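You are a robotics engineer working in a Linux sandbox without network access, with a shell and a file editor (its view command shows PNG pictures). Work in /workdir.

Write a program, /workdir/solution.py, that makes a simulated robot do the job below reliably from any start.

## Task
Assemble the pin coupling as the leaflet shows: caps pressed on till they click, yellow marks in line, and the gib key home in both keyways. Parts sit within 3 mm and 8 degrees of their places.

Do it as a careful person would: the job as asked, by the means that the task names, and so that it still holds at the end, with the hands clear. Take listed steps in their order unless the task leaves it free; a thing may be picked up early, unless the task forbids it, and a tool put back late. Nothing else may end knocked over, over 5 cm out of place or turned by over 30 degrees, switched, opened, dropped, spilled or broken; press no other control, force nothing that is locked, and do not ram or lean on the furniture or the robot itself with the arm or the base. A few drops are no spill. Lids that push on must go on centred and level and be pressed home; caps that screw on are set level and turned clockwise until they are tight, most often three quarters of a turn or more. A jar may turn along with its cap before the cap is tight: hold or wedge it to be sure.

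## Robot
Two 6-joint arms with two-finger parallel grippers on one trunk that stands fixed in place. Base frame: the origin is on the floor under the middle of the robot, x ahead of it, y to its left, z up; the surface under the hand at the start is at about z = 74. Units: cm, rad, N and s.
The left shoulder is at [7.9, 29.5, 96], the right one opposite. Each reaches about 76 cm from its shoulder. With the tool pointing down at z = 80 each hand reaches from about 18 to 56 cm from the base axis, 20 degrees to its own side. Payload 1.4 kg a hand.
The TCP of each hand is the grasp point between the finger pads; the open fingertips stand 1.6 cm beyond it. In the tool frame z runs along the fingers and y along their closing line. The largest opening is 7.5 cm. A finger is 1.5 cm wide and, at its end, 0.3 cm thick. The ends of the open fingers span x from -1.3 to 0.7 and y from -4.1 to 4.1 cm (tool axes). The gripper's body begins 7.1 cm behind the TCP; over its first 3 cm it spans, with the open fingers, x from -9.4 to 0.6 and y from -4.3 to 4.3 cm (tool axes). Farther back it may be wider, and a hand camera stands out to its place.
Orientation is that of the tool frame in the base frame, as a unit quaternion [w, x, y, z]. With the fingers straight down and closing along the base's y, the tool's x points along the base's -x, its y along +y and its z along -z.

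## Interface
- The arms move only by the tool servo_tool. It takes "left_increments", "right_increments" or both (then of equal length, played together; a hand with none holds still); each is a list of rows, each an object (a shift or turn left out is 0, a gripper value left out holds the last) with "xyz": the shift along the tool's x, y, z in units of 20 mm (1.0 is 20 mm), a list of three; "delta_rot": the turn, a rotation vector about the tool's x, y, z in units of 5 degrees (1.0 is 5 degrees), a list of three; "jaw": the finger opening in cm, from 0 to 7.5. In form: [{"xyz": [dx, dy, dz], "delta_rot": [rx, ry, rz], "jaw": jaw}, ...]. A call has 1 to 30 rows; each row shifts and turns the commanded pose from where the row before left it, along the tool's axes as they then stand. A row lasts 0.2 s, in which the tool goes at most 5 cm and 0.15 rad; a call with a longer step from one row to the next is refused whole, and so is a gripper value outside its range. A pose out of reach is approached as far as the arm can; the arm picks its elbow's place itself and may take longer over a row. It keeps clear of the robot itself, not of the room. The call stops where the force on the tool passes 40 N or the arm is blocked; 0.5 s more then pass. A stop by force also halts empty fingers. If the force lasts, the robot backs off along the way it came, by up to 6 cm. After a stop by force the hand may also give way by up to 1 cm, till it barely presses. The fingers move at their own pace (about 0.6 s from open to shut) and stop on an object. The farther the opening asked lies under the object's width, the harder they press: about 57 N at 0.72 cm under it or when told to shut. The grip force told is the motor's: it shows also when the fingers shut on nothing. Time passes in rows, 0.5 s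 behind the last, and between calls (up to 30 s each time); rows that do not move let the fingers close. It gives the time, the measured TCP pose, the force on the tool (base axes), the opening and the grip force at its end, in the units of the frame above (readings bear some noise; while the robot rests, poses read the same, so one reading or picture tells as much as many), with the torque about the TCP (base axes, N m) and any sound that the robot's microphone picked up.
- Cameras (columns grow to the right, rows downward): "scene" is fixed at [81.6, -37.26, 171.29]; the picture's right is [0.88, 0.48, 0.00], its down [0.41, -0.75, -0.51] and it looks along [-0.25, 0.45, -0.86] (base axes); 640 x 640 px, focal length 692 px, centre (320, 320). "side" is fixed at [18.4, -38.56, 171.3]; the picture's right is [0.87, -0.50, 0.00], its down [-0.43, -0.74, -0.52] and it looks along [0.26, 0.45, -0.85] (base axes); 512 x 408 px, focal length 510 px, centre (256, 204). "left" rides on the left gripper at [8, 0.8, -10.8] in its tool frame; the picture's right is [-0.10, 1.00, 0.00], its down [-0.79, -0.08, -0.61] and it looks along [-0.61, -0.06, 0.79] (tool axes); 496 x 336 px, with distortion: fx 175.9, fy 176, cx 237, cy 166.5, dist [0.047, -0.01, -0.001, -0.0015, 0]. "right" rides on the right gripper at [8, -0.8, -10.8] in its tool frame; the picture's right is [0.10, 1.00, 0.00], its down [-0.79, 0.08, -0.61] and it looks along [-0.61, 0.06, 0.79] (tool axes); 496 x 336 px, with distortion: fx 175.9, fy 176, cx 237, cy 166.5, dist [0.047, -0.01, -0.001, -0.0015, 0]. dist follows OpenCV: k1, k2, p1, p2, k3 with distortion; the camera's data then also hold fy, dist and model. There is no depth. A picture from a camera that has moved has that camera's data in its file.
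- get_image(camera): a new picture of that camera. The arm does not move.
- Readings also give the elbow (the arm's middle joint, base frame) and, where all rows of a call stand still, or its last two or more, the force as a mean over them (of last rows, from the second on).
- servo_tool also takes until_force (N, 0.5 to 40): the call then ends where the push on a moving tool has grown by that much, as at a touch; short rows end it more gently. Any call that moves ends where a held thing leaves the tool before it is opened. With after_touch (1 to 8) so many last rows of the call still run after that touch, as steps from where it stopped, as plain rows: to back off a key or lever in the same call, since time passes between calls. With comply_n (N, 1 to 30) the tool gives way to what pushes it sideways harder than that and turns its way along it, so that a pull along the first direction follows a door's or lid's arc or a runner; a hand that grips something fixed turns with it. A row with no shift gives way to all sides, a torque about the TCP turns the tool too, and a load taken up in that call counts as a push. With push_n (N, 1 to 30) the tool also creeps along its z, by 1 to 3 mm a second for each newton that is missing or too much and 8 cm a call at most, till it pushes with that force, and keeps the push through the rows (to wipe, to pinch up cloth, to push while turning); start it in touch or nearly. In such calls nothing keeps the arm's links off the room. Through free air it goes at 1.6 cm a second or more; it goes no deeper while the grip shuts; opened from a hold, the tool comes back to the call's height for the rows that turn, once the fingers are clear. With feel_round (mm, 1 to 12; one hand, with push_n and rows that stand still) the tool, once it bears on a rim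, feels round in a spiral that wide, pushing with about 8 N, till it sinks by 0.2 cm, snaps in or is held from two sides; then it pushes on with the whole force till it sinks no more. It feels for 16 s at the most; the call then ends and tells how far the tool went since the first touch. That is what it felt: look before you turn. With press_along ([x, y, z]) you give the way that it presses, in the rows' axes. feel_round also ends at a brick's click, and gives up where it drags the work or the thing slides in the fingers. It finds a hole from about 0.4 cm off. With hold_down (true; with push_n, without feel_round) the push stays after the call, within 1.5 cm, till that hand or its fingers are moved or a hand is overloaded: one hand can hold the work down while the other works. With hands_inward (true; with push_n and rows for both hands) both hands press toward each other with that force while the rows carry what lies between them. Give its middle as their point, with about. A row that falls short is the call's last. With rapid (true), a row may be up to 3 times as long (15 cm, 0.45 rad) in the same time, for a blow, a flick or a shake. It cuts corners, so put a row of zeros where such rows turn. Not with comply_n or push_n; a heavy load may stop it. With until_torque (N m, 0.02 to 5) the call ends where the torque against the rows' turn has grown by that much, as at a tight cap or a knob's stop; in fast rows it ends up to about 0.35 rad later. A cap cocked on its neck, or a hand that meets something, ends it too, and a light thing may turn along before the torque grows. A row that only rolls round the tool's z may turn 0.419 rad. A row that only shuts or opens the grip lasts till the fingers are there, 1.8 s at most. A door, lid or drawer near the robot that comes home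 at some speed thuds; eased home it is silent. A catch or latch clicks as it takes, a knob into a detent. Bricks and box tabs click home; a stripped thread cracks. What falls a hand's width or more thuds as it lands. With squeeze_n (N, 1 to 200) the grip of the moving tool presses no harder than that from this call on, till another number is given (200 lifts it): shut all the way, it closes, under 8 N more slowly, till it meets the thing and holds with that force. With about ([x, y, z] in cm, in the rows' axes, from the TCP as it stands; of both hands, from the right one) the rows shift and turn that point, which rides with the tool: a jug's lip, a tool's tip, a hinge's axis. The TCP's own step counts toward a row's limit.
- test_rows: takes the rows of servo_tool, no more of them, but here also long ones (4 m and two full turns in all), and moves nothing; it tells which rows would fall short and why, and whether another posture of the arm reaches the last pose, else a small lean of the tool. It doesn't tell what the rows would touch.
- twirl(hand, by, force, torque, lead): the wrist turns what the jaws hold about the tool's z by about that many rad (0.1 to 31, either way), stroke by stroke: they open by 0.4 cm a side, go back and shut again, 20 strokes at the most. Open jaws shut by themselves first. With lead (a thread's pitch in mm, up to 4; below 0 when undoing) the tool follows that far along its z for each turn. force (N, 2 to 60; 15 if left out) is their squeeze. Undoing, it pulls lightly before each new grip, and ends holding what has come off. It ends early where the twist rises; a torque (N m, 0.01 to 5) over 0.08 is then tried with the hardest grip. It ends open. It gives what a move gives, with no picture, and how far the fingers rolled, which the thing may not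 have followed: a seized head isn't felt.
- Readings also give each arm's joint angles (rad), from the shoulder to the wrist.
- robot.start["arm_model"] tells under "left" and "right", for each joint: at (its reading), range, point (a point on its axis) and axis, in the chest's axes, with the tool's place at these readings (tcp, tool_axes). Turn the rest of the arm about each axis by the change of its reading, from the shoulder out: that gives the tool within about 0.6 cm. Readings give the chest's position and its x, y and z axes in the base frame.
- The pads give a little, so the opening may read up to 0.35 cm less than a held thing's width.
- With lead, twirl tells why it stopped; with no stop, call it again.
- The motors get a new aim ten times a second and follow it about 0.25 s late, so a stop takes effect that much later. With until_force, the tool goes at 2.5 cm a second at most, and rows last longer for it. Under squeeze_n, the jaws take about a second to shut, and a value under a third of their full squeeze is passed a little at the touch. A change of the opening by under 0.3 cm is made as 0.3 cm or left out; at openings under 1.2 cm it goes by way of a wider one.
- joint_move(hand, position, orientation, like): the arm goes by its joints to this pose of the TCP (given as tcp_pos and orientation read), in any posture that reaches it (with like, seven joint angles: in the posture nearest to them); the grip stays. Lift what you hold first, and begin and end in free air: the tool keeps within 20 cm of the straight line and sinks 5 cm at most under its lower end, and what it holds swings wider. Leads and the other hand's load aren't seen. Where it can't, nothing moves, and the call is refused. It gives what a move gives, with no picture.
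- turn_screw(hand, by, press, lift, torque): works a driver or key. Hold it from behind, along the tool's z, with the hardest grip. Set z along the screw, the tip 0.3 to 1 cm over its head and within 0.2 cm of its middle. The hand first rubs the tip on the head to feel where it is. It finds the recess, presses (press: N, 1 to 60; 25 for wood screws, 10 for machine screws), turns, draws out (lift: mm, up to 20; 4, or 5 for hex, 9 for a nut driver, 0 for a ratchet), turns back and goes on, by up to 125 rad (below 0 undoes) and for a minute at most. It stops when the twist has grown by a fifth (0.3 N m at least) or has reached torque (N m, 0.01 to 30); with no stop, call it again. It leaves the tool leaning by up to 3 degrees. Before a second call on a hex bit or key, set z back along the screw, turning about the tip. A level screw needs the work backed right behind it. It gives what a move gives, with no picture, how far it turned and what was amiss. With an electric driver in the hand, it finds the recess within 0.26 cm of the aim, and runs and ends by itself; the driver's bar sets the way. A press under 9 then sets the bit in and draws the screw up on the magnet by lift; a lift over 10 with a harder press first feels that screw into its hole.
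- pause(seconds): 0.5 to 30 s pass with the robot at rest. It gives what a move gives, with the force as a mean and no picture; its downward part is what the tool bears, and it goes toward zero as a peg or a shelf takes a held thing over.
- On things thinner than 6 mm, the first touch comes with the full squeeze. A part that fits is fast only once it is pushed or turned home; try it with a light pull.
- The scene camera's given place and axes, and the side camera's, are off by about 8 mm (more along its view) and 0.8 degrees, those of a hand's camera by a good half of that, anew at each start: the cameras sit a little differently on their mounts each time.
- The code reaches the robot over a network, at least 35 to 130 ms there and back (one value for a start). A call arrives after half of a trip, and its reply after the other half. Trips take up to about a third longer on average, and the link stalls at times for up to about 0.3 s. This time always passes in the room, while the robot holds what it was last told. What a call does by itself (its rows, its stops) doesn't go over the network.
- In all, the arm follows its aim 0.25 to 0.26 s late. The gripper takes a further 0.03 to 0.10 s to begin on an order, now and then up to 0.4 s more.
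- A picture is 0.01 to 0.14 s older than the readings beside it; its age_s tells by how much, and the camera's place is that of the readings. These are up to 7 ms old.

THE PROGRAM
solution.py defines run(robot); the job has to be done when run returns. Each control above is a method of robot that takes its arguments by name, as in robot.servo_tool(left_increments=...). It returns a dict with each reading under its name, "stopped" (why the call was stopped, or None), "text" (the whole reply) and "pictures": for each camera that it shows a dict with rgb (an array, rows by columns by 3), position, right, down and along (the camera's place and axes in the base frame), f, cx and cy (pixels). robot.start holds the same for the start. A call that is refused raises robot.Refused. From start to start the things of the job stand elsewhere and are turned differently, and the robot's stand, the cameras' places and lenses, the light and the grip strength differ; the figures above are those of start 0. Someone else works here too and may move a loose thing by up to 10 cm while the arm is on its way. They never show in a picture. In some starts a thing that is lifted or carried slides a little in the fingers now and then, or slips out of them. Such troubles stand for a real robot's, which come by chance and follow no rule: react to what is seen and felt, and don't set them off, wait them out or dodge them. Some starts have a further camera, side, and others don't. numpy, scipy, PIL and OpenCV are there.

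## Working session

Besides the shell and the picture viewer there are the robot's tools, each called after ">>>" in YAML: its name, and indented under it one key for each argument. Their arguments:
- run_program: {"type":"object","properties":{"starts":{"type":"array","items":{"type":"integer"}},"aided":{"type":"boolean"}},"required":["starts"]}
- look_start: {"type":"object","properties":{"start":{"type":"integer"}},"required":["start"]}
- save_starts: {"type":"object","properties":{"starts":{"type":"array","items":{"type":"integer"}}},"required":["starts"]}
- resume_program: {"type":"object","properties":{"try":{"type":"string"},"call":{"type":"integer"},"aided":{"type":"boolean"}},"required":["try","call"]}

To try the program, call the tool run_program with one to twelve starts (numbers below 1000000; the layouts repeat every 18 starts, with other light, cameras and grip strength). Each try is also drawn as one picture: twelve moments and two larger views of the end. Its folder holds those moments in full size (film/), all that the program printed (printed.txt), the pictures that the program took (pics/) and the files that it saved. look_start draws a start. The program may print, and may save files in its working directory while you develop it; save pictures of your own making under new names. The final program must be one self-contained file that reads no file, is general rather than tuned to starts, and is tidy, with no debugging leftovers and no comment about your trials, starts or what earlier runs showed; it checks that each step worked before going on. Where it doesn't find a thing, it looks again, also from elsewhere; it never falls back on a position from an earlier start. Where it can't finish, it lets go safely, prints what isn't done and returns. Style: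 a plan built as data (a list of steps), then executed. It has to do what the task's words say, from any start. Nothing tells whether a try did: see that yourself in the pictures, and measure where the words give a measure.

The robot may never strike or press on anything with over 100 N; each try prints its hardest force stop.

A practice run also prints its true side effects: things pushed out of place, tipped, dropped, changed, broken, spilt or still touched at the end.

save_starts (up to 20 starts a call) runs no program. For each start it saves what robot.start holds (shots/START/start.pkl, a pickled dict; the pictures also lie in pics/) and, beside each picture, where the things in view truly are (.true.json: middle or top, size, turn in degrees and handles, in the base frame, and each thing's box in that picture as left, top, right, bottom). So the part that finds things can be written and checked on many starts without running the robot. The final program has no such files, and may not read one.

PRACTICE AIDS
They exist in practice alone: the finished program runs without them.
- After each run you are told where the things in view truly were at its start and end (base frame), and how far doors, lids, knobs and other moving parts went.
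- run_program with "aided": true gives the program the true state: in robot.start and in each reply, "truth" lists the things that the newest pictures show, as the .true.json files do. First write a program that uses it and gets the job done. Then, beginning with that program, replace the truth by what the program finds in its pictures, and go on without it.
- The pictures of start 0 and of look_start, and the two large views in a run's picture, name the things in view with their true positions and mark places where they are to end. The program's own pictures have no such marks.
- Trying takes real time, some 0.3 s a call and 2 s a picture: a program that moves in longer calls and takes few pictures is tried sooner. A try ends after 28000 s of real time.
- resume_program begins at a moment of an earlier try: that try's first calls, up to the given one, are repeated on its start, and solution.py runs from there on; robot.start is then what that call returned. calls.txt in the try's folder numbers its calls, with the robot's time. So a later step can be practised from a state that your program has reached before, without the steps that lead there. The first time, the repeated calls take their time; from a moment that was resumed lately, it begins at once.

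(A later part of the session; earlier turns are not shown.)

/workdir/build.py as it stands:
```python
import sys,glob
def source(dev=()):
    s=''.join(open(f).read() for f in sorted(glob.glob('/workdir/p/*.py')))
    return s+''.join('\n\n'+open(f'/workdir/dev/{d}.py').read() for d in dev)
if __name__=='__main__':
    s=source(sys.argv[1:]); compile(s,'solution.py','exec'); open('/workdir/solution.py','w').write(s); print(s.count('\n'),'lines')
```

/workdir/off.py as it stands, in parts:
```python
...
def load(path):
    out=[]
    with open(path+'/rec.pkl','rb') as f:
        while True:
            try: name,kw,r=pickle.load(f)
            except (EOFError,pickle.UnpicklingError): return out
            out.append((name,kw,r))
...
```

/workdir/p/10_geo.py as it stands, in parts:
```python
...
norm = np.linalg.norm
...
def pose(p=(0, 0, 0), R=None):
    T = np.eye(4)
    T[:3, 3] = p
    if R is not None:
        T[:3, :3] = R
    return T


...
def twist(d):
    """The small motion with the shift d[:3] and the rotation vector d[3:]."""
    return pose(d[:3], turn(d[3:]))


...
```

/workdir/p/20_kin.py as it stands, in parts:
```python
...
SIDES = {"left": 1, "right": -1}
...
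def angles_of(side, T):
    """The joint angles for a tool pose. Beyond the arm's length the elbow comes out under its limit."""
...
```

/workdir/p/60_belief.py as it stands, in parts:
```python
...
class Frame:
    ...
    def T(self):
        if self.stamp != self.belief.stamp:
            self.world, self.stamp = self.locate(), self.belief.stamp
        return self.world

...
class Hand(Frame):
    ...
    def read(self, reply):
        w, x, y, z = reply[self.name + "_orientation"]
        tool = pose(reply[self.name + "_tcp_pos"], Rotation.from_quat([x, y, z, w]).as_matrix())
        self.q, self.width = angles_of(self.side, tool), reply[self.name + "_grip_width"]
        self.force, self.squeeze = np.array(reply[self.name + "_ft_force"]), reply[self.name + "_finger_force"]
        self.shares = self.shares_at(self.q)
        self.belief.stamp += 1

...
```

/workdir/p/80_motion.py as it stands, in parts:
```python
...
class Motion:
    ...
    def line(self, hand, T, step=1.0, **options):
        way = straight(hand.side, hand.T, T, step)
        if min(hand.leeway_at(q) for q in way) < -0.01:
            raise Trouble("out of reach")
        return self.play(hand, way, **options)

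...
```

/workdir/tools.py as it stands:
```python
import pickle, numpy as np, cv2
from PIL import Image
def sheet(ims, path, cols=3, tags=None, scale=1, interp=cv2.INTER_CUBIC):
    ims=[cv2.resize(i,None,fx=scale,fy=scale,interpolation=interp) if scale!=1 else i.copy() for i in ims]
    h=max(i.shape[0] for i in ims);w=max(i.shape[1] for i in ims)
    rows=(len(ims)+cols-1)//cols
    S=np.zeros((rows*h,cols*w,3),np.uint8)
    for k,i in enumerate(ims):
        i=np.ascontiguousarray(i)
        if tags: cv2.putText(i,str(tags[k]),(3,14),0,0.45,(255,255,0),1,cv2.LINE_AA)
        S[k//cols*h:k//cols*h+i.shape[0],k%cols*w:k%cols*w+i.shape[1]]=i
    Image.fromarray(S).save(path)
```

>>> run_program:
  starts: [0,2,9,13,16,17]
  aided: true

```text
start 0: the program ran to its end; ended at 53 s after 38 calls; force stops 0; side effects: cp centre is still touched; picture: runs/008_start0/film.png
truly, at the start (base frame, cm): drive pin middle [50.2, 20.8, 76.2], turned 7.0 degrees; brass pin washer middle [46.9, 43.9, 76.2], turned -93.0 degrees; rubber buffer middle [64.2, 5.8, 74.8], turned -58.0 degrees; drive pin middle [37.8, 54.5, 76.2], turned -46.0 degrees; brass pin washer middle [46.6, 39.1, 76.2], turned -93.0 degrees; rubber buffer middle [49.4, -28.2, 74.8], turned 151.0 degrees; drive pin middle [39.2, 22.4, 76.2], turned -52.0 degrees; brass pin washer middle [46.4, 34.3, 76.2], turned -93.0 degrees; rubber buffer middle [59.6, -5.1, 74.8], turned 113.0 degrees; drive pin middle [43.5, 16.4, 76.2], turned -126.0 degrees; brass pin washer middle [46.1, 29.5, 76.2], turned -93.0 degrees; rubber buffer middle [48.1, -9.7, 74.8], turned 7.0 degrees; centring piece middle [64.9, 24.8, 75.1], turned 125.0 degrees; upper coupling half middle [64.4, -18.5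, 75.7], turned 171.0 degrees; keywayed shaft middle [49.2, 57.2, 77.1], turned 2.0 degrees; gib key middle [56.8, 32.4, 76.5], turned -99.0 degrees
truly, at the end (base frame, cm): drive pin middle [50.2, 20.8, 76.2], turned 7.0 degrees; brass pin washer middle [46.9, 43.9, 76.2], turned -93.0 degrees; rubber buffer middle [64.2, 5.8, 74.8], turned -58.0 degrees; brass pin washer middle [46.6, 39.1, 76.2], turned -93.0 degrees; rubber buffer middle [49.4, -28.2, 74.8], turned 151.0 degrees; drive pin middle [39.2, 22.4, 76.2], turned -52.0 degrees; brass pin washer middle [46.4, 34.3, 76.2], turned -93.0 degrees; rubber buffer middle [59.6, -5.1, 74.8], turned 113.0 degrees; drive pin middle [43.5, 16.4, 76.2], turned -126.0 degrees; brass pin washer middle [46.1, 29.5, 76.2], turned -93.0 degrees; rubber buffer middle [48.1, -9.7, 74.8], turned 7.0 degrees; centring piece middle [64.6, 24.8, 77.1], turned 124.0 degrees; upper coupling half middle [64.4, -18.5, 75.7], turned 171.0 degrees; keywayed shaft middle [49.2, 57.2, 77.1], turned 2.0 degrees; gib key middle [56.8, 32.4, 76.5], turned -99.0 degrees; red retaining cap middle [41.6, 8.6, 74.5], turned 61.0 degrees
no room to put the centring piece in
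EXC Trouble('no room to put the centring piece in')

start 2: the program ran to its end; ended at 195 s after 193 calls; force stops 0; side effects: cp pin0 is still touched; picture: runs/008_start2/film.png
truly, at the start (base frame, cm): drive pin middle [58.6, -6.1, 76.2], turned -134.0 degrees; brass pin washer middle [39.4, 27.2, 76.2], turned -85.0 degrees; rubber buffer middle [53.7, 5.2, 74.8], turned -130.0 degrees; drive pin middle [46.2, 4.6, 76.2], turned -156.0 degrees; brass pin washer middle [39.8, 22.4, 76.2], turned -85.0 degrees; rubber buffer middle [36.1, -4.9, 74.8], turned 32.0 degrees; drive pin middle [60.1, 23.0, 76.2], turned -34.0 degrees; brass pin washer middle [40.3, 17.6, 76.2], turned -85.0 degrees; rubber buffer middle [53.9, -44.6, 74.8], turned 145.0 degrees; drive pin middle [60.1, 5.5, 76.2], turned -39.0 degrees; brass pin washer middle [40.7, 12.9, 76.2], turned -85.0 degrees; rubber buffer middle [34.2, -48.9, 74.8], turned -142.0 degrees; centring piece middle [49.1, 10.7, 75.1], turned -34.0 degrees; upper coupling half middle [34.1, -21.8, 75.7], turned 179.0 degrees; keywayed shaft middle [39.3, 2.7, 77.1], turned 25.0 degrees; gib key middle [53.4, 12.7, 76.5], turned -92.0 degrees
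truly, at the end (base frame, cm): drive pin middle [48.4, -8.2, 81.8], turned -120.0 degrees; brass pin washer middle [39.4, 27.2, 76.2], turned -85.0 degrees; rubber buffer middle [53.7, 5.2, 74.8], turned -130.0 degrees; drive pin middle [48.4, -3.6, 80.2], turned -171.0 degrees; brass pin washer middle [39.8, 22.4, 76.2], turned -85.0 degrees; rubber buffer middle [36.1, -4.9, 74.8], turned 32.0 degrees; drive pin middle [60.1, 23.0, 76.2], turned -34.0 degrees; brass pin washer middle [40.3, 17.6, 76.2], turned -85.0 degrees; rubber buffer middle [53.9, -44.6, 74.8], turned 145.0 degrees; drive pin middle [60.1, 5.5, 76.2], turned -39.0 degrees; brass pin washer middle [40.7, 12.9, 76.2], turned -85.0 degrees; rubber buffer middle [34.2, -48.9, 74.8], turned -142.0 degrees; centring piece middle [46.0, -6.0, 79.7], turned -66.0 degrees; upper coupling half middle [34.1, -21.8, 75.7], turned 179.0 degrees; keywayed shaft middle [39.3, 2.7, 77.1], turned 25.0 degrees; gib key middle [53.4, 12.7, 76.5], turned -92.0 degrees
done: centring piece
done: pin 1
the pin doesn't go in
EXC Trouble("the pin doesn't go in")

start 9: the program ran to its end; ended at 187 s after 179 calls; force stops 0; side effects: none; picture: runs/008_start9/film.png
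truly, at the start (base frame, cm): drive pin middle [69.0, 32.5, 76.2], turned -111.0 degrees; brass pin washer middle [45.1, 30.2, 76.2], turned -74.0 degrees; rubber buffer middle [35.8, -11.8, 74.8], turned -34.0 degrees; drive pin middle [43.9, 41.5, 76.2], turned 27.0 degrees; brass pin washer middle [46.4, 25.5, 76.2], turned -74.0 degrees; rubber buffer middle [47.0, -25.1, 74.8], turned 58.0 degrees; drive pin middle [63.9, 22.3, 76.2], turned 136.0 degrees; brass pin washer middle [47.8, 20.9, 76.2], turned -74.0 degrees; rubber buffer middle [52.3, -6.0, 74.8], turned 40.0 degrees; drive pin middle [34.8, 0.7, 76.2], turned -147.0 degrees; brass pin washer middle [49.1, 16.3, 76.2], turned -74.0 degrees; rubber buffer middle [40.8, -20.5, 74.8], turned 95.0 degrees; centring piece middle [65.5, 39.3, 75.1], turned -101.0 degrees; upper coupling half middle [50.9, -15.7, 75.7], turned -3.0 degrees; keywayed shaft middle [42.3, 10.5, 77.1], turned 29.0 degrees; gib key middle [58.7, 28.8, 76.5], turned -86.0 degrees
truly, at the end (base frame, cm): drive pin middle [69.0, 32.5, 76.2], turned -111.0 degrees; brass pin washer middle [45.1, 30.2, 76.2], turned -74.0 degrees; rubber buffer middle [35.8, -11.8, 74.8], turned -34.0 degrees; drive pin middle [43.9, 41.5, 76.2], turned 27.0 degrees; brass pin washer middle [46.4, 25.5, 76.2], turned -74.0 degrees; rubber buffer middle [47.0, -25.1, 74.8], turned 58.0 degrees; drive pin middle [53.4, 6.4, 80.2], turned 120.0 degrees; brass pin washer middle [47.8, 20.9, 76.2], turned -74.0 degrees; rubber buffer middle [52.3, -6.0, 74.8], turned 40.0 degrees; drive pin middle [53.4, 1.6, 80.2], turned -132.0 degrees; brass pin washer middle [49.1, 16.3, 76.2], turned -74.0 degrees; rubber buffer middle [40.8, -20.5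, 74.8], turned 95.0 degrees; centring piece middle [51.0, 4.0, 79.7], turned -147.0 degrees; upper coupling half middle [50.9, -15.7, 75.7], turned -3.0 degrees; keywayed shaft middle [42.3, 10.5, 77.1], turned 29.0 degrees; gib key middle [58.7, 28.8, 76.5], turned -86.0 degrees
the centring piece isn't where it was
done: centring piece
done: pin 1
done: pin 2

start 13: the program ran to its end; ended at 141 s after 144 calls; force stops 0; side effects: cp pin2 is still touched; picture: runs/008_start13/film.png
truly, at the start (base frame, cm): drive pin middle [45.9, 10.4, 76.2], turned -161.0 degrees; brass pin washer middle [49.2, 32.0, 76.2], turned -92.0 degrees; rubber buffer middle [41.7, -36.7, 74.8], turned 37.0 degrees; drive pin middle [32.7, 15.0, 76.2], turned -41.0 degrees; brass pin washer middle [49.1, 27.2, 76.2], turned -92.0 degrees; rubber buffer middle [33.3, -7.8, 74.8], turned 117.0 degrees; drive pin middle [42.2, -3.2, 76.2], turned 123.0 degrees; brass pin washer middle [48.9, 22.4, 76.2], turned -92.0 degrees; rubber buffer middle [30.3, -0.3, 74.8], turned 28.0 degrees; drive pin middle [30.7, 5.9, 76.2], turned 19.0 degrees; brass pin washer middle [48.8, 17.6, 76.2], turned -92.0 degrees; rubber buffer middle [40.3, -45.0, 74.8], turned 125.0 degrees; centring piece middle [64.5, 16.2, 75.1], turned -100.0 degrees; upper coupling half middle [59.3, -37.4, 75.7], turned 96.0 degrees; keywayed shaft middle [49.9, 45.3, 77.1], turned -16.0 degrees; gib key middle [60.3, 23.5, 76.5], turned -98.0 degrees
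truly, at the end (base frame, cm): drive pin middle [45.9, 10.4, 76.2], turned -161.0 degrees; brass pin washer middle [49.2, 32.0, 76.2], turned -92.0 degrees; rubber buffer middle [41.7, -36.7, 74.8], turned 37.0 degrees; drive pin middle [32.7, 15.0, 76.2], turned -41.0 degrees; brass pin washer middle [49.1, 27.2, 76.2], turned -92.0 degrees; rubber buffer middle [33.3, -7.8, 74.8], turned 117.0 degrees; drive pin middle [53.9, -3.2, 82.0], turned 139.0 degrees; brass pin washer middle [48.9, 22.4, 76.2], turned -92.0 degrees; rubber buffer middle [30.3, -0.3, 74.8], turned 28.0 degrees; drive pin middle [30.7, 5.9, 76.2], turned 19.0 degrees; brass pin washer middle [48.8, 17.6, 76.2], turned -92.0 degrees; rubber buffer middle [40.3, -45.0, 74.8], turned 125.0 degrees; centring piece middle [51.0, -1.0, 79.7], turned -114.0 degrees; upper coupling half middle [59.3, -37.4, 75.7], turned 96.0 degrees; keywayed shaft middle [49.9, 45.3, 77.1], turned -16.0 degrees; gib key middle [60.3, 23.5, 76.5], turned -98.0 degrees
done: centring piece
the pin doesn't go in
EXC Trouble("the pin doesn't go in")

start 16: the program ran to its end; ended at 130 s after 136 calls; force stops 0; side effects: cp pin1 is still touched; picture: runs/008_start16/film.png
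truly, at the start (base frame, cm): drive pin middle [60.3, 24.1, 76.2], turned 174.0 degrees; brass pin washer middle [41.9, 36.3, 76.2], turned -89.0 degrees; rubber buffer middle [38.0, -8.7, 74.8], turned -106.0 degrees; drive pin middle [55.5, 8.9, 76.2], turned -114.0 degrees; brass pin washer middle [42.0, 31.5, 76.2], turned -89.0 degrees; rubber buffer middle [50.8, -23.9, 74.8], turned -56.0 degrees; drive pin middle [27.3, 8.1, 76.2], turned -100.0 degrees; brass pin washer middle [42.1, 26.7, 76.2], turned -89.0 degrees; rubber buffer middle [33.8, 6.1, 74.8], turned 73.0 degrees; drive pin middle [43.6, -5.8, 76.2], turned -156.0 degrees; brass pin washer middle [42.1, 21.9, 76.2], turned -89.0 degrees; rubber buffer middle [35.1, -45.7, 74.8], turned 160.0 degrees; centring piece middle [60.6, 13.4, 75.1], turned -29.0 degrees; upper coupling half middle [57.2, -7.1, 75.7], turned -134.0 degrees; keywayed shaft middle [57.1, 44.9, 77.1], turned 53.0 degrees; gib key middle [50.3, 23.9, 76.5], turned -97.0 degrees
truly, at the end (base frame, cm): drive pin middle [60.3, 24.1, 76.2], turned 174.0 degrees; brass pin washer middle [41.9, 36.3, 76.2], turned -89.0 degrees; rubber buffer middle [38.0, -8.7, 74.8], turned -106.0 degrees; drive pin middle [48.5, 6.2, 81.9], turned -114.0 degrees; brass pin washer middle [42.0, 31.5, 76.2], turned -89.0 degrees; rubber buffer middle [50.8, -23.9, 74.8], turned -56.0 degrees; drive pin middle [27.3, 8.1, 76.2], turned -100.0 degrees; brass pin washer middle [42.1, 26.7, 76.2], turned -89.0 degrees; rubber buffer middle [33.8, 6.1, 74.8], turned 73.0 degrees; drive pin middle [43.6, -5.8, 76.2], turned -156.0 degrees; brass pin washer middle [42.1, 21.9, 76.2], turned -89.0 degrees; rubber buffer middle [35.1, -45.7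, 74.8], turned 160.0 degrees; centring piece middle [46.0, 4.0, 79.7], turned -44.0 degrees; upper coupling half middle [57.2, -7.1, 75.7], turned -134.0 degrees; keywayed shaft middle [57.1, 44.9, 77.1], turned 53.0 degrees; red retaining cap middle [33.2, -7.4, 74.5], turned 43.0 degrees
done: centring piece
the pin doesn't go in
EXC Trouble("the pin doesn't go in")

start 17: the program ran to its end; ended at 186 s after 190 calls; force stops 0; side effects: none; picture: runs/008_start17/film.png
truly, at the start (base frame, cm): drive pin middle [64.0, 1.6, 76.2], turned -148.0 degrees; brass pin washer middle [48.6, 29.4, 76.2], turned -100.0 degrees; rubber buffer middle [48.8, -49.7, 74.8], turned 136.0 degrees; drive pin middle [35.4, -8.9, 76.2], turned 154.0 degrees; brass pin washer middle [47.7, 24.7, 76.2], turned -100.0 degrees; rubber buffer middle [37.4, -23.2, 74.8], turned -49.0 degrees; drive pin middle [53.0, 8.9, 76.2], turned 107.0 degrees; brass pin washer middle [46.9, 20.0, 76.2], turned -100.0 degrees; rubber buffer middle [60.1, -21.9, 74.8], turned -11.0 degrees; drive pin middle [32.5, 23.0, 76.2], turned 113.0 degrees; brass pin washer middle [46.0, 15.3, 76.2], turned -100.0 degrees; rubber buffer middle [39.7, -9.4, 74.8], turned 154.0 degrees; centring piece middle [30.4, 18.2, 75.1], turned -2.0 degrees; upper coupling half middle [47.9, -22.0, 75.7], turned -45.0 degrees; keywayed shaft middle [39.0, -2.0, 77.1], turned 105.0 degrees; gib key middle [59.4, 10.3, 76.5], turned -120.0 degrees
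truly, at the end (base frame, cm): drive pin middle [53.4, -8.4, 80.2], turned -148.0 degrees; brass pin washer middle [48.6, 29.4, 76.2], turned -100.0 degrees; rubber buffer middle [48.8, -49.7, 74.8], turned 136.0 degrees; drive pin middle [35.4, -8.9, 76.2], turned 154.0 degrees; brass pin washer middle [47.7, 24.7, 76.2], turned -100.0 degrees; rubber buffer middle [37.4, -23.2, 74.8], turned -49.0 degrees; drive pin middle [53.4, -3.6, 80.2], turned 93.0 degrees; brass pin washer middle [46.9, 20.0, 76.2], turned -100.0 degrees; rubber buffer middle [60.1, -21.9, 74.8], turned -11.0 degrees; drive pin middle [32.5, 23.0, 76.2], turned 113.0 degrees; brass pin washer middle [46.0, 15.3, 76.2], turned -100.0 degrees; rubber buffer middle [39.7, -9.4, 74.8], turned 154.0 degrees; centring piece middle [51.0, -6.0, 79.7], turned -31.0 degrees; upper coupling half middle [47.9, -22.0, 75.7], turned -45.0 degrees; keywayed shaft middle [39.0, -2.0, 77.1], turned 105.0 degrees; gib key middle [59.4, 10.3, 76.5], turned -120.0 degrees
done: centring piece
done: pin 1
done: pin 2
```

```bash
cd /workdir; for s in 0 2; do cut -c1-260 runs/008_start$s/log.txt; echo; done
```

```text
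[24 31s] SEARCHED [('upper ', [65, -19], 1.7), ('lower ', [51, 9], 1.7), ('leafle', [76, 14], 1.7), ('key ra', [58, 39], 1.8), ('pin ra', [38, 36], 1.8), ('washer', [47, 37], 1.9), ('gib ke', [57, 33], 1.4), ('washer', [46, 29], 1.4), ('washer', [47, 34], 1.3)
[24 31s] PICK centring piece [65.18 24.5  73.94] left tilt 25 head 0 open 4.6 cost 0.4
[26 43s]   confirm [65.23 24.47 73.93] rate 0.81 sur 7.7 sig [0.3  0.15 0.25]
[28 44s]   confirm [65.25 24.47 73.93] rate 0.81 sur 2.7 sig [0.27 0.13 0.21]
[38 52s]  picked w 3.06 F 57.4 grip err mm/deg [ 3.15 -0.02  3.52  0.03  0.06 -0.11]
[38 52s] PUT centring piece [51.29  8.61 78.56] 0.6
[38 52s]    TROUBLE no room to put the centring piece in
[38 52s] Traceback (most recent call last):
  File "solution.py", line 1993, in run
    _run(robot)
    ~~~~^^^^^^^
  File "solution.py", line 1926, in run
    work(robot)
    ~~~~^^^^^^^
  File "solution.py", line 1919, in work
    done[step.name] = worker.fit_part(step.kind, Seat(done[step.on], pose(step.at), step.depth), step.force)
                      ~~~~~~~~~~~~~~~^^^^^^^^^^^^^^^^^^^^^^^^^^^^^^^^^^^^^^^^^^^^^^^^^^^^^^^^^^^^^^^^^^^^^^^
  File "solution.py", line 1876, in fit_part
    self.put(stance.hand, to, force if to is seat else TOUCH_FORCE)
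    ~~~~~~~~^^^^^^^^^^^^^^^^^^^^^^^^^^^^^^^^^^^^^^^^^^^^^^^^^^^^^^^
  File "solution.py", line 1963, in g
    r = f(self, *a, **k)
  File "solution.py", line 1814, in put
    raise Trouble(f"no room to put the {thing.kind.name} in")
<run_path>.Trouble: no room to put the centring piece in


[24 31s] SEARCHED [('lower ', [45, -7], 1.7), ('upper ', [33, -22], 1.2), ('leafle', [66, -22], 1.7), ('key ra', [20, 35], 1.0), ('key ra', [53, 19], 1.7), ('pin ra', [33, 21], 1.8), ('washer', [40, 19], 1.9), ('gib ke', [53, 12], 1.3), ('washer', [40, 12], 1.
[24 31s] PICK centring piece [48.69  9.83 73.99] left tilt 25 head -15 open 4.6 cost 0.2
[26 54s]   confirm [48.69  9.81 73.98] rate 0.86 sur 0.5 sig [0.23 0.14 0.2 ]
[28 56s]   confirm [48.69  9.82 73.99] rate 0.84 sur 0.1 sig [0.21 0.13 0.19]
[38 65s]  picked w 3.08 F 53.5 grip err mm/deg [-1.04  0.01 -0.07  0.08  1.19 -0.15]
[38 65s] PUT centring piece [45.13 -6.9  78.54] 0.6
[40 71s]   watch from [  7.19 -24.35  14.53] tilt 26 head -46
[42 71s]   obs off [-4.55  0.24 26.33] lean 0.6  sig [0.32 0.15 0.18] cen:0.57/0 low:0.79/1 | low:0.80/3 cen:0.50/2
[47 75s]   obs off [1.15 1.81 7.88] lean 0.2  sig [0.27 0.12 0.15] cen:0.62/0 low:0.76/3 | low:0.79/1 cen:0.49/0
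[53 78s]   obs off [ 1.92  0.31 11.26] lean 0.0  sig [0.25 0.12 0.15] cen:0.59/0 low:0.79/1 | low:0.79/1 cen:0.49/0
[59 82s]   obs off [-0.91  1.49  7.  ] lean 0.4  sig [0.25 0.11 0.15] cen:0.62/0 low:0.80/1 | low:0.78/6 cen:0.52/1
[65 86s]   obs off [ 0.57 -0.95 10.07] lean 0.2  sig [0.24 0.11 0.14] cen:0.59/0 low:0.80/1 | low:0.78/4 cen:0.54/1
[66 89s]    STOP stopped in row 6 (left hand): the force on the tool changed by as much as was asked; the commanded pose now lies on the row's line, as far along as the tool got []
[66 89s]   pushed False F [ 0.5 -0.9  3. ] left mm [-0.96 -0.15  7.14]
[68 89s]   obs off [-0.37  0.44  1.53] lean 0.1  sig [0.35 0.13 0.15] cen:0.59/0 low:0.78/0 | low:0.80/2 cen:0.44/0
[74 94s]   obs off [ 0.23 -0.25  0.69] lean 0.2  sig [0.21 0.23 0.16] low:0.76/1 cen:0.68/1 | low:0.81/1 cen:0.68/1
[74 94s]  put -> (np.float64(1.7144036323288125), np.float64(4.051943360763686))
[74 94s] PICK pin [45.62  3.71 74.  ] right tilt 15 head 45 open 2.4 cost 0.2
[77 101s]   confirm [45.67  3.78 74.  ] rate 0.58 sur 0.2 sig [0.16 0.17 0.2 ]
[79 102s]   confirm [45.68  3.81 74.  ] rate 0.56 sur 1.5 sig [0.15 0.16 0.19]
[89 111s]  picked w 0.88 F 53.1 grip err mm/deg [ 3.3   0.03  2.16 -0.15 -3.91  0.17]
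[89 111s] PUT pin [47.67 -4.48 77.72] 1.4
[91 117s]   watch from [ 0.75 27.67  8.92] tilt 11 head 28
[93 117s]   obs off [-0.82 -1.29 32.83] lean 1.9  sig [0.53 0.57 0.35] low:0.78/1 | low:0.70/2 pin:0.43/1
[99 121s]   obs off [ 0.8  -0.02 17.13] lean 2.1  sig [0.6  0.72 0.38] low:0.78/1 | low:0.69/0 pin:0.36/1
[105 125s]   obs off [-0.51 -0.15 17.43] lean 1.4  sig [0.63 0.82 0.4 ] low:0.79/1 | low:0.70/2 pin:0.36/0
[111 129s]   obs off [-0.02  0.39 15.95] lean 0.1  sig [4.82 0.95 3.11] low:0.79/1 | low:0.70/1
[112 132s]    STOP stopped in row 9 (right hand): the force on the tool changed by as much as was asked; the commanded pose now lies on the row's line, as far along as the tool got []
[112 132s]   pushed False F [-2.6 -1.3 -1.1] left mm [-0.77 -0.7   7.5 ]
[114 132s]   obs off [-2.28 -1.78  1.55] lean 6.4  sig [1.47 0.53 1.38] pin:0.40/1 low:0.80/0 | low:0.71/1
[120 137s]   obs off [ 0.33 -0.03  0.73] lean 0.9  sig [0.39 0.36 0.67] low:0.78/1 pin:0.36/2 | low:0.71/1
[120 137s]  put -> (np.float64(1.3158254780545635), np.float64(2.8414838812869534))
[120 137s] PICK pin [57.83 -7.29 74.  ] right tilt 25 head 30 open 2.4 cost 0.3
[122 140s]   confirm [57.85 -7.24 74.  ] rate 0.5 sur 5.8 sig [0.25 0.28 0.31]
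[124 141s]   confirm [57.86 -7.22 74.  ] rate 0.49 sur 2.2 sig [0.24 0.25 0.27]
[134 150s]  picked w 0.88 F 53.1 grip err mm/deg [ 2.27 -0.08  1.14 -0.02 -1.35  0.42]
[134 150s] PUT pin [47.64 -9.24 77.74] 1.4
[136 154s]   watch from [ 6.9  24.22 14.1 ] tilt 23 head 43
[138 154s]   obs off [ 1.64 -0.19 36.6 ] lean 0.1  sig [0.39 0.16 0.23] pin:0.35/0 low:0.81/2 | low:0.68/2 pin:0.41/2
[144 158s]   obs off [ 3.66  0.03 17.28] lean 0.6  sig [0.46 0.16 0.35] pin:0.35/0 low:0.83/2 | low:0.66/2
[150 162s]   obs off [ 0.87 -0.04 17.22] lean 0.3  sig [0.48 0.16 0.38] pin:0.37/0 low:0.83/1 | low:0.65/1
[156 166s]   obs off [-2.65 -1.07 14.88] lean 0.4  sig [4.83 0.51 3.16] low:0.83/1 | low:0.66/1
[162 170s]   obs off [-0.18 -0.5  18.2 ] lean 0.4  sig [1.34 0.27 1.11] pin:0.35/0 low:0.84/1 | low:0.67/1
[163 173s]    STOP stopped in row 10 (right hand): the force on the tool changed by as much as was asked; the commanded pose now lies on the row's line, as far along as the tool got []
[163 173s]   pushed False F [-1.6 -0.9  0.6] left mm [-0.18 -0.05  7.62]
[165 173s]   obs off [ 0.26 -0.46  2.35] lean 0.2  sig [5.15 0.57 3.36] low:0.83/2 | low:0.64/2
[169 176s]   obs off [ 0.21  0.01 17.26] lean 0.5  sig [1.41 0.27 1.21] pin:0.36/0 low:0.83/1 | low:0.65/2
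[170 179s]    STOP stopped in row 10 (right hand): the force on the tool changed by as much as was asked; the commanded pose now lies on the row's line, as far along as the tool got []
[170 179s]   pushed False F [-0.4 -0.5  2.6] left mm [-0.3   0.23  8.1 ]
[172 179s]   obs off [ 0.15 -0.47  2.47] lean 0.5  sig [5.16 0.58 3.39] low:0.84/2 | low:0.63/1
[179 184s]   obs off [-0.17 -0.85 16.71] lean 0.1  sig [7.04 0.75 4.6 ] low:0.84/1 | low:0.66/0
[185 188s]   obs off [ 0.92 -1.1  17.92] lean 0.2  sig [8.51 0.9  5.55] low:0.83/1 | low:0.66/0
[189 190s]   obs off [ 0.04 -0.4  16.62] lean 0.1  sig [9.76 1.02 6.36] low:0.83/1 | low:0.66/0
[190 193s]    STOP stopped in row 10 (right hand): the force on the tool changed by as much as was asked; the commanded pose now lies on the row's line, as far along as the tool got []
[190 193s]   pushed False F [ 0.1 -1.  -0.1] left mm [-0.3   0.11  8.45]
[192 193s]   obs off [-0.05 -0.58  3.03] lean 0.2  sig [10.95  1.14  7.11] low:0.84/1 | low:0.63/0
[193 195s]    TROUBLE the pin doesn't go in
[193 195s] Traceback (most recent call last):
  File "solution.py", line 1993, in run
    _run(robot)
    ~~~~^^^^^^^
  File "solution.py", line 1926, in run
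    work(robot)
    ~~~~^^^^^^^
  File "solution.py", line 1919, in work
    done[step.name] = worker.fit_part(step.kind, Seat(done[step.on], pose(step.at), step.depth), step.force)
                      ~~~~~~~~~~~~~~~^^^^^^^^^^^^^^^^^^^^^^^^^^^^^^^^^^^^^^^^^^^^^^^^^^^^^^^^^^^^^^^^^^^^^^^
  File "solution.py", line 1876, in fit_part
    self.put(stance.hand, to, force if to is seat else TOUCH_FORCE)
    ~~~~~~~~^^^^^^^^^^^^^^^^^^^^^^^^^^^^^^^^^^^^^^^^^^^^^^^^^^^^^^^
  File "solution.py", line 1963, in g
    r = f(self, *a, **k)
  File "solution.py", line 1838, in put
    raise Trouble(f"the {thing.kind.name} doesn't go in")
<run_path>.Trouble: the pin doesn't go in
```

```bash
cd /workdir && cat > t11.py <<'E'
exec(open('/workdir/off.py').read())
def tool_of(r,n):
    w,x,y,z=r[n+'_orientation']; return pose(r[n+'_tcp_pos'],Rotation.from_quat([x,y,z,w]).as_matrix())
def track(path):
    rec=load(path); C={n:tool_of(rec[0][2],n) for n in SIDES}; last=rec[0][2]
    for i,(name,kw,r) in enumerate(rec):
        if name!='servo_tool': continue
        for n in SIDES:
            rows=kw.get(n+'_increments')
            if not rows: continue
            C0=C[n]; Cs=[]
            for row in rows:
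                C[n]=C[n]@twist(np.r_[np.array(row.get('xyz',[0,0,0]))*2,np.radians(np.array(row.get('delta_rot',[0,0,0]))*5)]); Cs.append(C[n])
            yield i,n,kw,C0,Cs,tool_of(last,n),tool_of(r,n),r
            if r['stopped']:
                p=tool_of(r,n)[:3,3]; C[n]=min([C0]+Cs,key=lambda T:norm(T[:3,3]-p))
        last=r
if __name__=='__main__':
  a,b=map(int,sys.argv[2:4])
  for i,n,kw,C0,Cs,T0,T1,r in track(sys.argv[1]):
    if a<=i<=b:
        s=SIDES[n]; d=np.degrees
        print(i,n[0],len(Cs),'dcmd',d(angles_of(s,Cs[-1])-angles_of(s,C0)),'dq',d(angles_of(s,T1)-angles_of(s,T0)),'cmd-q',d(angles_of(s,Cs[-1])-angles_of(s,T1)),(Cs[-1][:3,3]-T1[:3,3]).round(2)*10,'S'*bool(r['stopped']))
E
python3 t11.py runs/008_start2 24 112
```

```text
25 l 12 dcmd [-32.94  39.07  -5.13 -50.31   6.23  16.36] dq [-32.96  39.11  -5.59 -49.56   5.8   15.68] cmd-q [ 0.06  0.3   0.02 -0.35  0.1   0.23] [ 0.7  0.4 -2. ] 
27 l 2 dcmd [ 0.67  1.15  0.91 -1.27  0.11  0.06] dq [ 0.7   1.25  1.07 -1.35 -0.11 -0.04] cmd-q [ 0.02  0.19 -0.14 -0.27  0.32  0.33] [ 1.7  0.2 -0.5] 
29 l 3 dcmd [-0.47  2.24  0.13 -2.92  0.1  -0.31] dq [-0.45  2.34  0.12 -2.89  0.27  0.13] cmd-q [ 0.01  0.09 -0.13 -0.3   0.15 -0.11] [ 1.9 -0.2  0.2] 
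31 l 1 dcmd [ 0.41 -0.4  -0.47  0.65 -0.49 -0.26] dq [ 0.39 -0.06 -0.32  0.18 -0.32 -0.21] cmd-q [ 0.03 -0.25 -0.29  0.17 -0.03 -0.17] [ 2.  -0.6  3.1] 
32 l 1 dcmd [-0.42  0.05  0.52 -0.67  0.57  0.62] dq [-0.28 -0.04  0.54 -0.8   0.3   0.08] cmd-q [-0.11 -0.15 -0.32  0.3   0.25  0.38] [ 1.1 -1.   2.3] 
33 l 1 dcmd [-0.06  0.34 -0.6   1.1  -0.46  0.06] dq [-0.09  0.06 -0.53  0.83 -0.08  0.01] cmd-q [-0.08  0.13 -0.38  0.57 -0.13  0.42] [-0.7 -1.2  0.1] 
34 l 1 dcmd [ 0.13 -0.2   0.53 -0.73  0.06  0.05] dq [ 0.01 -0.03  0.22 -0.16  0.15  0.2 ] cmd-q [ 0.04 -0.04 -0.07  0.   -0.22  0.28] [ 0.3 -0.7  0.6] 
35 l 1 dcmd [0. 0. 0. 0. 0. 0.] dq [ 0.02  0.05 -0.14  0.06 -0.11  0.01] cmd-q [ 0.03 -0.08  0.07 -0.05 -0.11  0.27] [-0.1 -0.3  0.4] 
37 l 1 dcmd [ 0.   -0.65 -0.65  1.33 -0.08  0.04] dq [ 0.04 -0.51 -0.07  1.07 -0.04 -0.01] cmd-q [-0.01 -0.22 -0.5   0.21 -0.14  0.31] [ 2.7 -2.1  3.8] 
38 l 2 dcmd [ 0.01 -2.47 -0.87  3.5  -0.01 -0.  ] dq [-0.01 -2.44 -1.08  3.41  0.04 -0.  ] cmd-q [ 0.   -0.25 -0.29  0.3  -0.19  0.32] [ 1.  -1.3  3.1] 
39 l 9 dcmd [-16.7    8.89 -26.72  16.25  -6.9  -13.82] dq [-16.97   8.11 -26.55  16.97  -6.55 -13.02] cmd-q [ 0.27  0.53 -0.46 -0.42 -0.54 -0.49] [ 3.1 -1.  -1.6] 
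40 r 15 dcmd [ 12.96  37.03 -32.38 -11.33  40.84  61.37] dq [ 12.89  37.18 -33.05 -10.91  40.8   61.39] cmd-q [-0.05 -0.02  0.42 -0.32  0.27  0.2 ] [-0.4  0.2 -1.4] 
43 l 2 dcmd [ 0.82  1.51  1.59 -3.69 -0.44 -0.26] dq [ 0.91  1.79  1.23 -3.43 -0.54 -0.45] cmd-q [ 0.18  0.28 -0.29 -0.53 -0.44 -0.3 ] [ 2.7 -1.5 -0.3] 
44 l 1 dcmd [-0.56 -0.65  0.28 -0.18  0.52  0.66] dq [-0.36 -0.23  0.36 -0.3   0.05  0.2 ] cmd-q [-0.03 -0.14 -0.37 -0.4   0.03  0.17] [ 2.8 -2.8  3.7] 
45 l 1 dcmd [-0.1  -0.04 -0.43  0.7   0.05 -0.3 ] dq [-0.1   0.05 -0.25  0.31 -0.01 -0.01] cmd-q [-0.03 -0.23 -0.55 -0.    0.1  -0.12] [ 2.7 -2.2  5. ] 
48 l 1 dcmd [-0.17 -0.12  0.38 -0.62 -0.51  0.28] dq [-0.1  -0.21  0.23 -0.45 -0.48 -0.08] cmd-q [-0.1  -0.14 -0.4  -0.18  0.06  0.23] [ 1.8 -2.8  3.7] 
49 l 1 dcmd [-0.06  0.41 -0.49  0.87  0.7   0.11] dq [-0.12  0.23 -0.66  0.77  0.72  0.24] cmd-q [-0.04  0.04 -0.23 -0.08  0.04  0.09] [ 0.9 -1.2  1. ] 
50 l 1 dcmd [ 0.41 -0.48  0.74 -0.91 -0.63 -0.61] dq [ 0.27 -0.4   1.21 -1.1  -0.33 -0.49] cmd-q [ 0.1  -0.04 -0.71  0.11 -0.26 -0.03] [ 2.8 -2.1  4.1] 
51 l 1 dcmd [ 0.07  0.61 -1.08  1.29  0.33  0.84] dq [ 0.26  0.24 -1.08  1.02 -0.18  0.3 ] cmd-q [-0.09  0.33 -0.71  0.37  0.25  0.51] [ 0.8 -1.3  0.4] 
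54 l 1 dcmd [-0.49 -0.52  1.12 -1.25  0.08  0.03] dq [-0.43 -0.08  0.59 -0.48  0.27  0.25] cmd-q [-0.16 -0.11 -0.18 -0.4   0.05  0.29] [ 1.1 -3.   2.4] 
55 l 1 dcmd [-0.03 -0.06  0.2  -0.2  -0.57 -0.66] dq [-0.2  -0.17  0.81 -0.69 -0.11 -0.19] cmd-q [ 0.02  0.   -0.79  0.09 -0.4  -0.18] [ 2.3 -3.1  4.2] 
56 l 1 dcmd [ 0.5   0.44 -0.78  0.92 -0.07 -0.02] dq [ 0.44  0.35 -1.22  1.09 -0.3  -0.07] cmd-q [ 0.09  0.09 -0.35 -0.07 -0.17 -0.14] [ 1.7 -0.9  1.1] 
57 l 1 dcmd [ 0.03 -0.61  1.04 -1.28  0.63  0.3 ] dq [ 0.02 -0.31  0.99 -0.81  0.43  0.11] cmd-q [ 0.1  -0.21 -0.29 -0.54  0.03  0.05] [ 3.9 -2.1  4.2] 
60 l 1 dcmd [-0.06 -0.16 -0.36 -0.22 -0.48 -0.3 ] dq [-0.04 -0.08 -0.46  0.02 -0.12 -0.22] cmd-q [ 0.09 -0.29 -0.19 -0.78 -0.33 -0.02] [ 3.6 -3.3  4.7] 
61 l 1 dcmd [-0.04 -0.04  0.64 -0.15 -0.    0.62] dq [ 0.08 -0.31  0.81 -0.62 -0.27  0.36] cmd-q [-0.04 -0.02 -0.36 -0.31 -0.06  0.24] [ 2.  -2.6  2.6] 
62 l 1 dcmd [-0.36  0.56 -0.69  0.92  0.61 -0.65] dq [-0.37  0.12 -0.31  0.42  0.32 -0.3 ] cmd-q [-0.02  0.41 -0.74  0.18  0.23 -0.1 ] [ 2. -1.  0.] 
63 l 1 dcmd [ 0.34  0.1  -0.08 -0.12 -0.27  0.58] dq [ 0.24  0.48 -0.9   0.57  0.08  0.26] cmd-q [ 0.08  0.03  0.09 -0.51 -0.12  0.22] [ 1.3 -0.8 -0.1] 
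66 l 7 dcmd [ 0.08  0.9   2.6  -3.86  0.05 -0.42] dq [ 0.03  0.07  2.1  -2.43 -0.02  0.1 ] cmd-q [ 0.14  0.87  0.59 -1.94 -0.05 -0.3 ] [ 2.7 -0.5 -8.5] S
69 l 1 dcmd [-0. -0.  0.  0.  0.  0.] dq [ 0.07  0.15 -0.23  0.08 -0.03 -0.06] cmd-q [ 0.06  0.18 -0.42 -0.12 -0.05  0.  ] [ 2.  -1.2  0.8] 
70 l 1 dcmd [0. 0. 0. 0. 0. 0.] dq [-0.07 -0.05  0.01  0.03 -0.01 -0.09] cmd-q [ 0.12  0.23 -0.43 -0.15 -0.04  0.09] [ 2.4 -0.8  0.4] 
71 l 2 dcmd [-0.05 -1.18 -1.3   2.36 -0.02 -0.1 ] dq [-0.02 -0.9  -0.99  1.52  0.   -0.01] cmd-q [ 0.1  -0.04 -0.74  0.69 -0.06 -0.01] [ 1.4 -0.2  3.6] 
72 l 2 dcmd [ 0.   -1.11 -1.72  2.85 -0.   -0.  ] dq [ 0.03 -0.86 -1.9   2.76 -0.01 -0.02] cmd-q [ 0.08 -0.3  -0.56  0.78 -0.05  0.01] [0.6 0.2 4.8] 
75 l 15 dcmd [ 48.89 -47.71  31.82  34.26   1.13  -3.29] dq [ 48.79 -48.39  32.11  34.28   1.16  -3.07] cmd-q [ 0.18  0.38 -0.86  0.76 -0.09 -0.21] [0.4 0.8 2.1] 
76 r 9 dcmd [ 34.52  20.37 -14.06  -5.46 -41.06 -64.54] dq [ 34.39  20.92 -14.42  -5.39 -40.62 -64.3 ] cmd-q [ 0.03 -0.78  1.26 -0.8  -0.1  -0.15] [-0.7 -0.5  1.2] 
78 r 1 dcmd [-0.63  0.19  1.47 -1.81  0.71  1.01] dq [-0.55 -0.1   2.38 -2.36  0.16  0.63] cmd-q [-0.05 -0.5   0.35 -0.24  0.45  0.23] [0.  0.9 2.9] 
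80 r 4 dcmd [ 0.14  2.13  1.24 -3.91  0.29  0.07] dq [ 0.12  2.14  0.01 -2.36  0.29  0.09] cmd-q [-0.03 -0.5   1.58 -1.79  0.45  0.21] [ 0.   1.2 -2.1] 
82 r 1 dcmd [ 0.32  0.24  0.99 -1.41 -0.55 -0.7 ] dq [ 0.25 -0.12  2.46 -2.94 -0.19 -0.44] cmd-q [ 0.05 -0.14  0.1  -0.26  0.09 -0.05] [0.2 1.2 0.9] 
83 r 1 dcmd [ 0.03  0.3  -1.71  2.09  0.    0.77] dq [ 0.1   0.38 -2.53  2.48 -0.22  0.32] cmd-q [-0.02 -0.22  0.92 -0.65  0.31  0.41] [-1.3 -0.7 -2.2] 
84 r 1 dcmd [-0.46 -0.41  1.52 -1.57  0.58 -0.22] dq [-0.35 -0.12  0.86 -0.74  0.42 -0.09] cmd-q [-0.13 -0.51  1.58 -1.47  0.48  0.27] [-0.4 -0.4 -2.2] 
85 r 1 dcmd [-0.03  0.26  0.26 -0.19 -0.59  0.25] dq [-0.15  0.05  1.08 -1.02 -0.27  0.2 ] cmd-q [-0.01 -0.3   0.76 -0.65  0.16  0.32] [-0.4 -0.2 -0.6] 
86 r 1 dcmd [0. 0. 0. 0. 0. 0.] dq [-0.04 -0.04 -0.2   0.15 -0.05 -0.11] cmd-q [ 0.02 -0.25  0.96 -0.8   0.21  0.43] [-1.1 -0.3 -1.9] 
88 r 1 dcmd [-0.07 -0.6  -0.67  1.18 -0.05 -0.08] dq [-0.1  -0.21 -0.85  1.28  0.1   0.09] cmd-q [ 0.06 -0.65  1.15 -0.89  0.05  0.27] [-0.6  0.2  0.8] 
89 r 2 dcmd [-0.04 -1.47 -1.9   3.43  0.03  0.03] dq [-0.01 -1.05 -2.63  3.79  0.04  0.  ] cmd-q [ 0.03 -1.07  1.87 -1.25  0.04  0.3 ] [-1.1 -0.7  1.1] 
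90 r 7 dcmd [-8.75 -7.3   3.62  7.94 -1.79 -8.1 ] dq [-8.88 -8.03  4.79  7.24 -1.61 -7.67] cmd-q [ 0.17 -0.33  0.7  -0.56 -0.14 -0.14] [-0.9  0.8 -0.4] 
91 l 14 dcmd [-19.08  26.73  -2.15 -58.68 -40.63 -29.47] dq [-18.99  26.46  -2.25 -57.85 -40.08 -29.53] cmd-q [-0.04  0.63 -0.72 -0.1  -0.51 -0.16] [ 2.4 -2.   0. ] 
94 r 2 dcmd [ 0.68 -1.66  6.05 -6.68 -0.51  0.37] dq [ 0.72 -1.24  5.63 -5.94 -0.6  -0.11] cmd-q [ 0.16 -0.7   1.09 -1.18 -0.14  0.31] [0.4 1.1 1.2] 
95 r 1 dcmd [-0.51 -0.03  0.45 -0.65 -0.04  0.36] dq [-0.4  -0.11  0.35 -0.45  0.03  0.28] cmd-q [ 0.05 -0.61  1.19 -1.38 -0.21  0.4 ] [1.1 0.2 0.1] 
96 r 1 dcmd [-0.02  0.42  0.08 -0.15 -0.07 -0.57] dq [ 0.11  0.26 -0.04 -0.22 -0.43 -0.3 ] cmd-q [-0.09 -0.46  1.31 -1.3   0.15  0.13] [ 0.  -0.5 -1.8] 
97 r 1 dcmd [-0.11 -0.51  0.14  0.14  0.65  0.66] dq [-0.11 -0.19  0.19 -0.19  0.28  0.46] cmd-q [-0.09 -0.78  1.27 -0.97  0.52  0.32] [-0.9  0.   1. ] 
100 r 1 dcmd [-0.19  2.94 -5.2   4.75  0.55 -0.57] dq [-0.18  2.36 -4.66  4.04  0.62 -0.47] cmd-q [-0.1  -0.2   0.73 -0.25  0.45  0.21] [-1.9 -0.9 -1.6] 
101 r 1 dcmd [-0.04  0.26 -0.24  0.32 -0.48  0.83] dq [-0.1   0.15 -0.05  0.31 -0.02  0.58] cmd-q [-0.03 -0.08  0.54 -0.24 -0.01  0.46] [-0.9 -1.4 -1.8] 
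102 r 1 dcmd [ 0.42  0.08 -0.12  0.   -0.05 -0.69] dq [ 0.32 -0.09  0.04  0.04 -0.04  0.05] cmd-q [ 0.07  0.09  0.37 -0.28 -0.02 -0.28] [-1.2  0.2 -2.4] 
103 r 1 dcmd [ 0.03  0.15 -0.17 -0.22 -0.03 -0.23] dq [ 0.04  0.39 -0.61  0.29  0.07 -0.52] cmd-q [ 0.06 -0.15  0.82 -0.78 -0.12  0.01] [-0.5 -0.1 -2.3] 
106 r 1 dcmd [-0.48 -2.04  3.62 -3.38  0.63  0.52] dq [-0.32 -1.67  3.49 -3.02  0.08  0.33] cmd-q [-0.09 -0.52  0.95 -1.15  0.43  0.21] [0.8 0.9 0.4] 
107 r 1 dcmd [-0.09 -0.12 -0.31 -0.08  0.1  -0.72] dq [-0.11 -0.33  0.18 -0.48 -0.   -0.46] cmd-q [-0.07 -0.31  0.46 -0.75  0.53 -0.06] [0.7 1.6 0.8] 
108 r 1 dcmd [ 0.27  0.52 -0.22  0.9   0.06  0.69] dq [ 0.24  0.54 -0.84  0.74  0.17  0.45] cmd-q [-0.04 -0.33  1.08 -0.59  0.43  0.19] [-2.3 -0.5 -2.1] 
109 r 1 dcmd [ 0.09 -0.6   0.83 -0.85 -0.46 -0.64] dq [ 0.01 -0.17  0.49 -0.33 -0.07 -0.47] cmd-q [ 0.05 -0.76  1.42 -1.11  0.04  0.02] [-1.   0.   0.2] 
112 r 9 dcmd [-0.02  1.68  2.71 -4.11 -0.05  0.71] dq [ 0.    0.74  2.   -2.55 -0.14  0.35] cmd-q [ 0.03  0.17  2.12 -2.67  0.12  0.38] [ -0.6   0.  -10.2] S
```

```bash
cd /workdir && cat > t12.py <<'E'
exec(open('/workdir/t11.py').read().split("if __name__")[0])
import glob
D=[]
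for path in sorted(glob.glob('runs/008_*')):
    cl={'left':[], 'right':[]}
    def flush(n):
        c=cl[n]
        if len(c)>=6:
            m=np.mean([x[2] for x in c],0)
            for e0,dc,e1,nr in c: D.append((e0-m,dc,e1-m,nr,m))
        cl[n]=[]
    for i,n,kw,C0,Cs,T0,T1,r in track(path):
        s=SIDES[n]; d=np.degrees
        dc=d(angles_of(s,Cs[-1])-angles_of(s,C0))
        if abs(dc).max()>7 or r['stopped'] or 'jaw' in kw[n+'_increments'][0] and not dc.any(): flush(n); continue
        cl[n].append((d(angles_of(s,C0)-angles_of(s,T0)),dc,d(angles_of(s,Cs[-1])-angles_of(s,T1)),len(Cs)))
e0,dc,e1,nr,m=[np.array([x[k] for x in D]) for k in range(5)]
print(len(D))
ims=[]
for j in range(6):
    im=np.full((400,600,3),255,np.uint8)
    for x in np.arange(-2,2.1,.5): cv2.line(im,(int(300+x*140),0),(int(300+x*140),400),(220,220,220))
    for y in np.arange(-.6,.61,.2): cv2.line(im,(0,int(200-y*300)),(600,int(200-y*300)),(220,220,220))
    for a,b in zip(e0[:,j]+dc[:,j],e1[:,j]): cv2.circle(im,(int(300+np.clip(a,-2.1,2.1)*140),int(200-b*300)),2,(200,0,0),-1)
    ims.append(im)
sheet(ims,'v/a.png',3,tags=range(1,7))
print(m.mean(0),m.std(0))
E
python3 t12.py
```

```text
257
[ 0.02 -0.3   0.48 -0.56  0.   -0.02] [0.12 0.37 0.74 0.5  0.25 0.23]
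```

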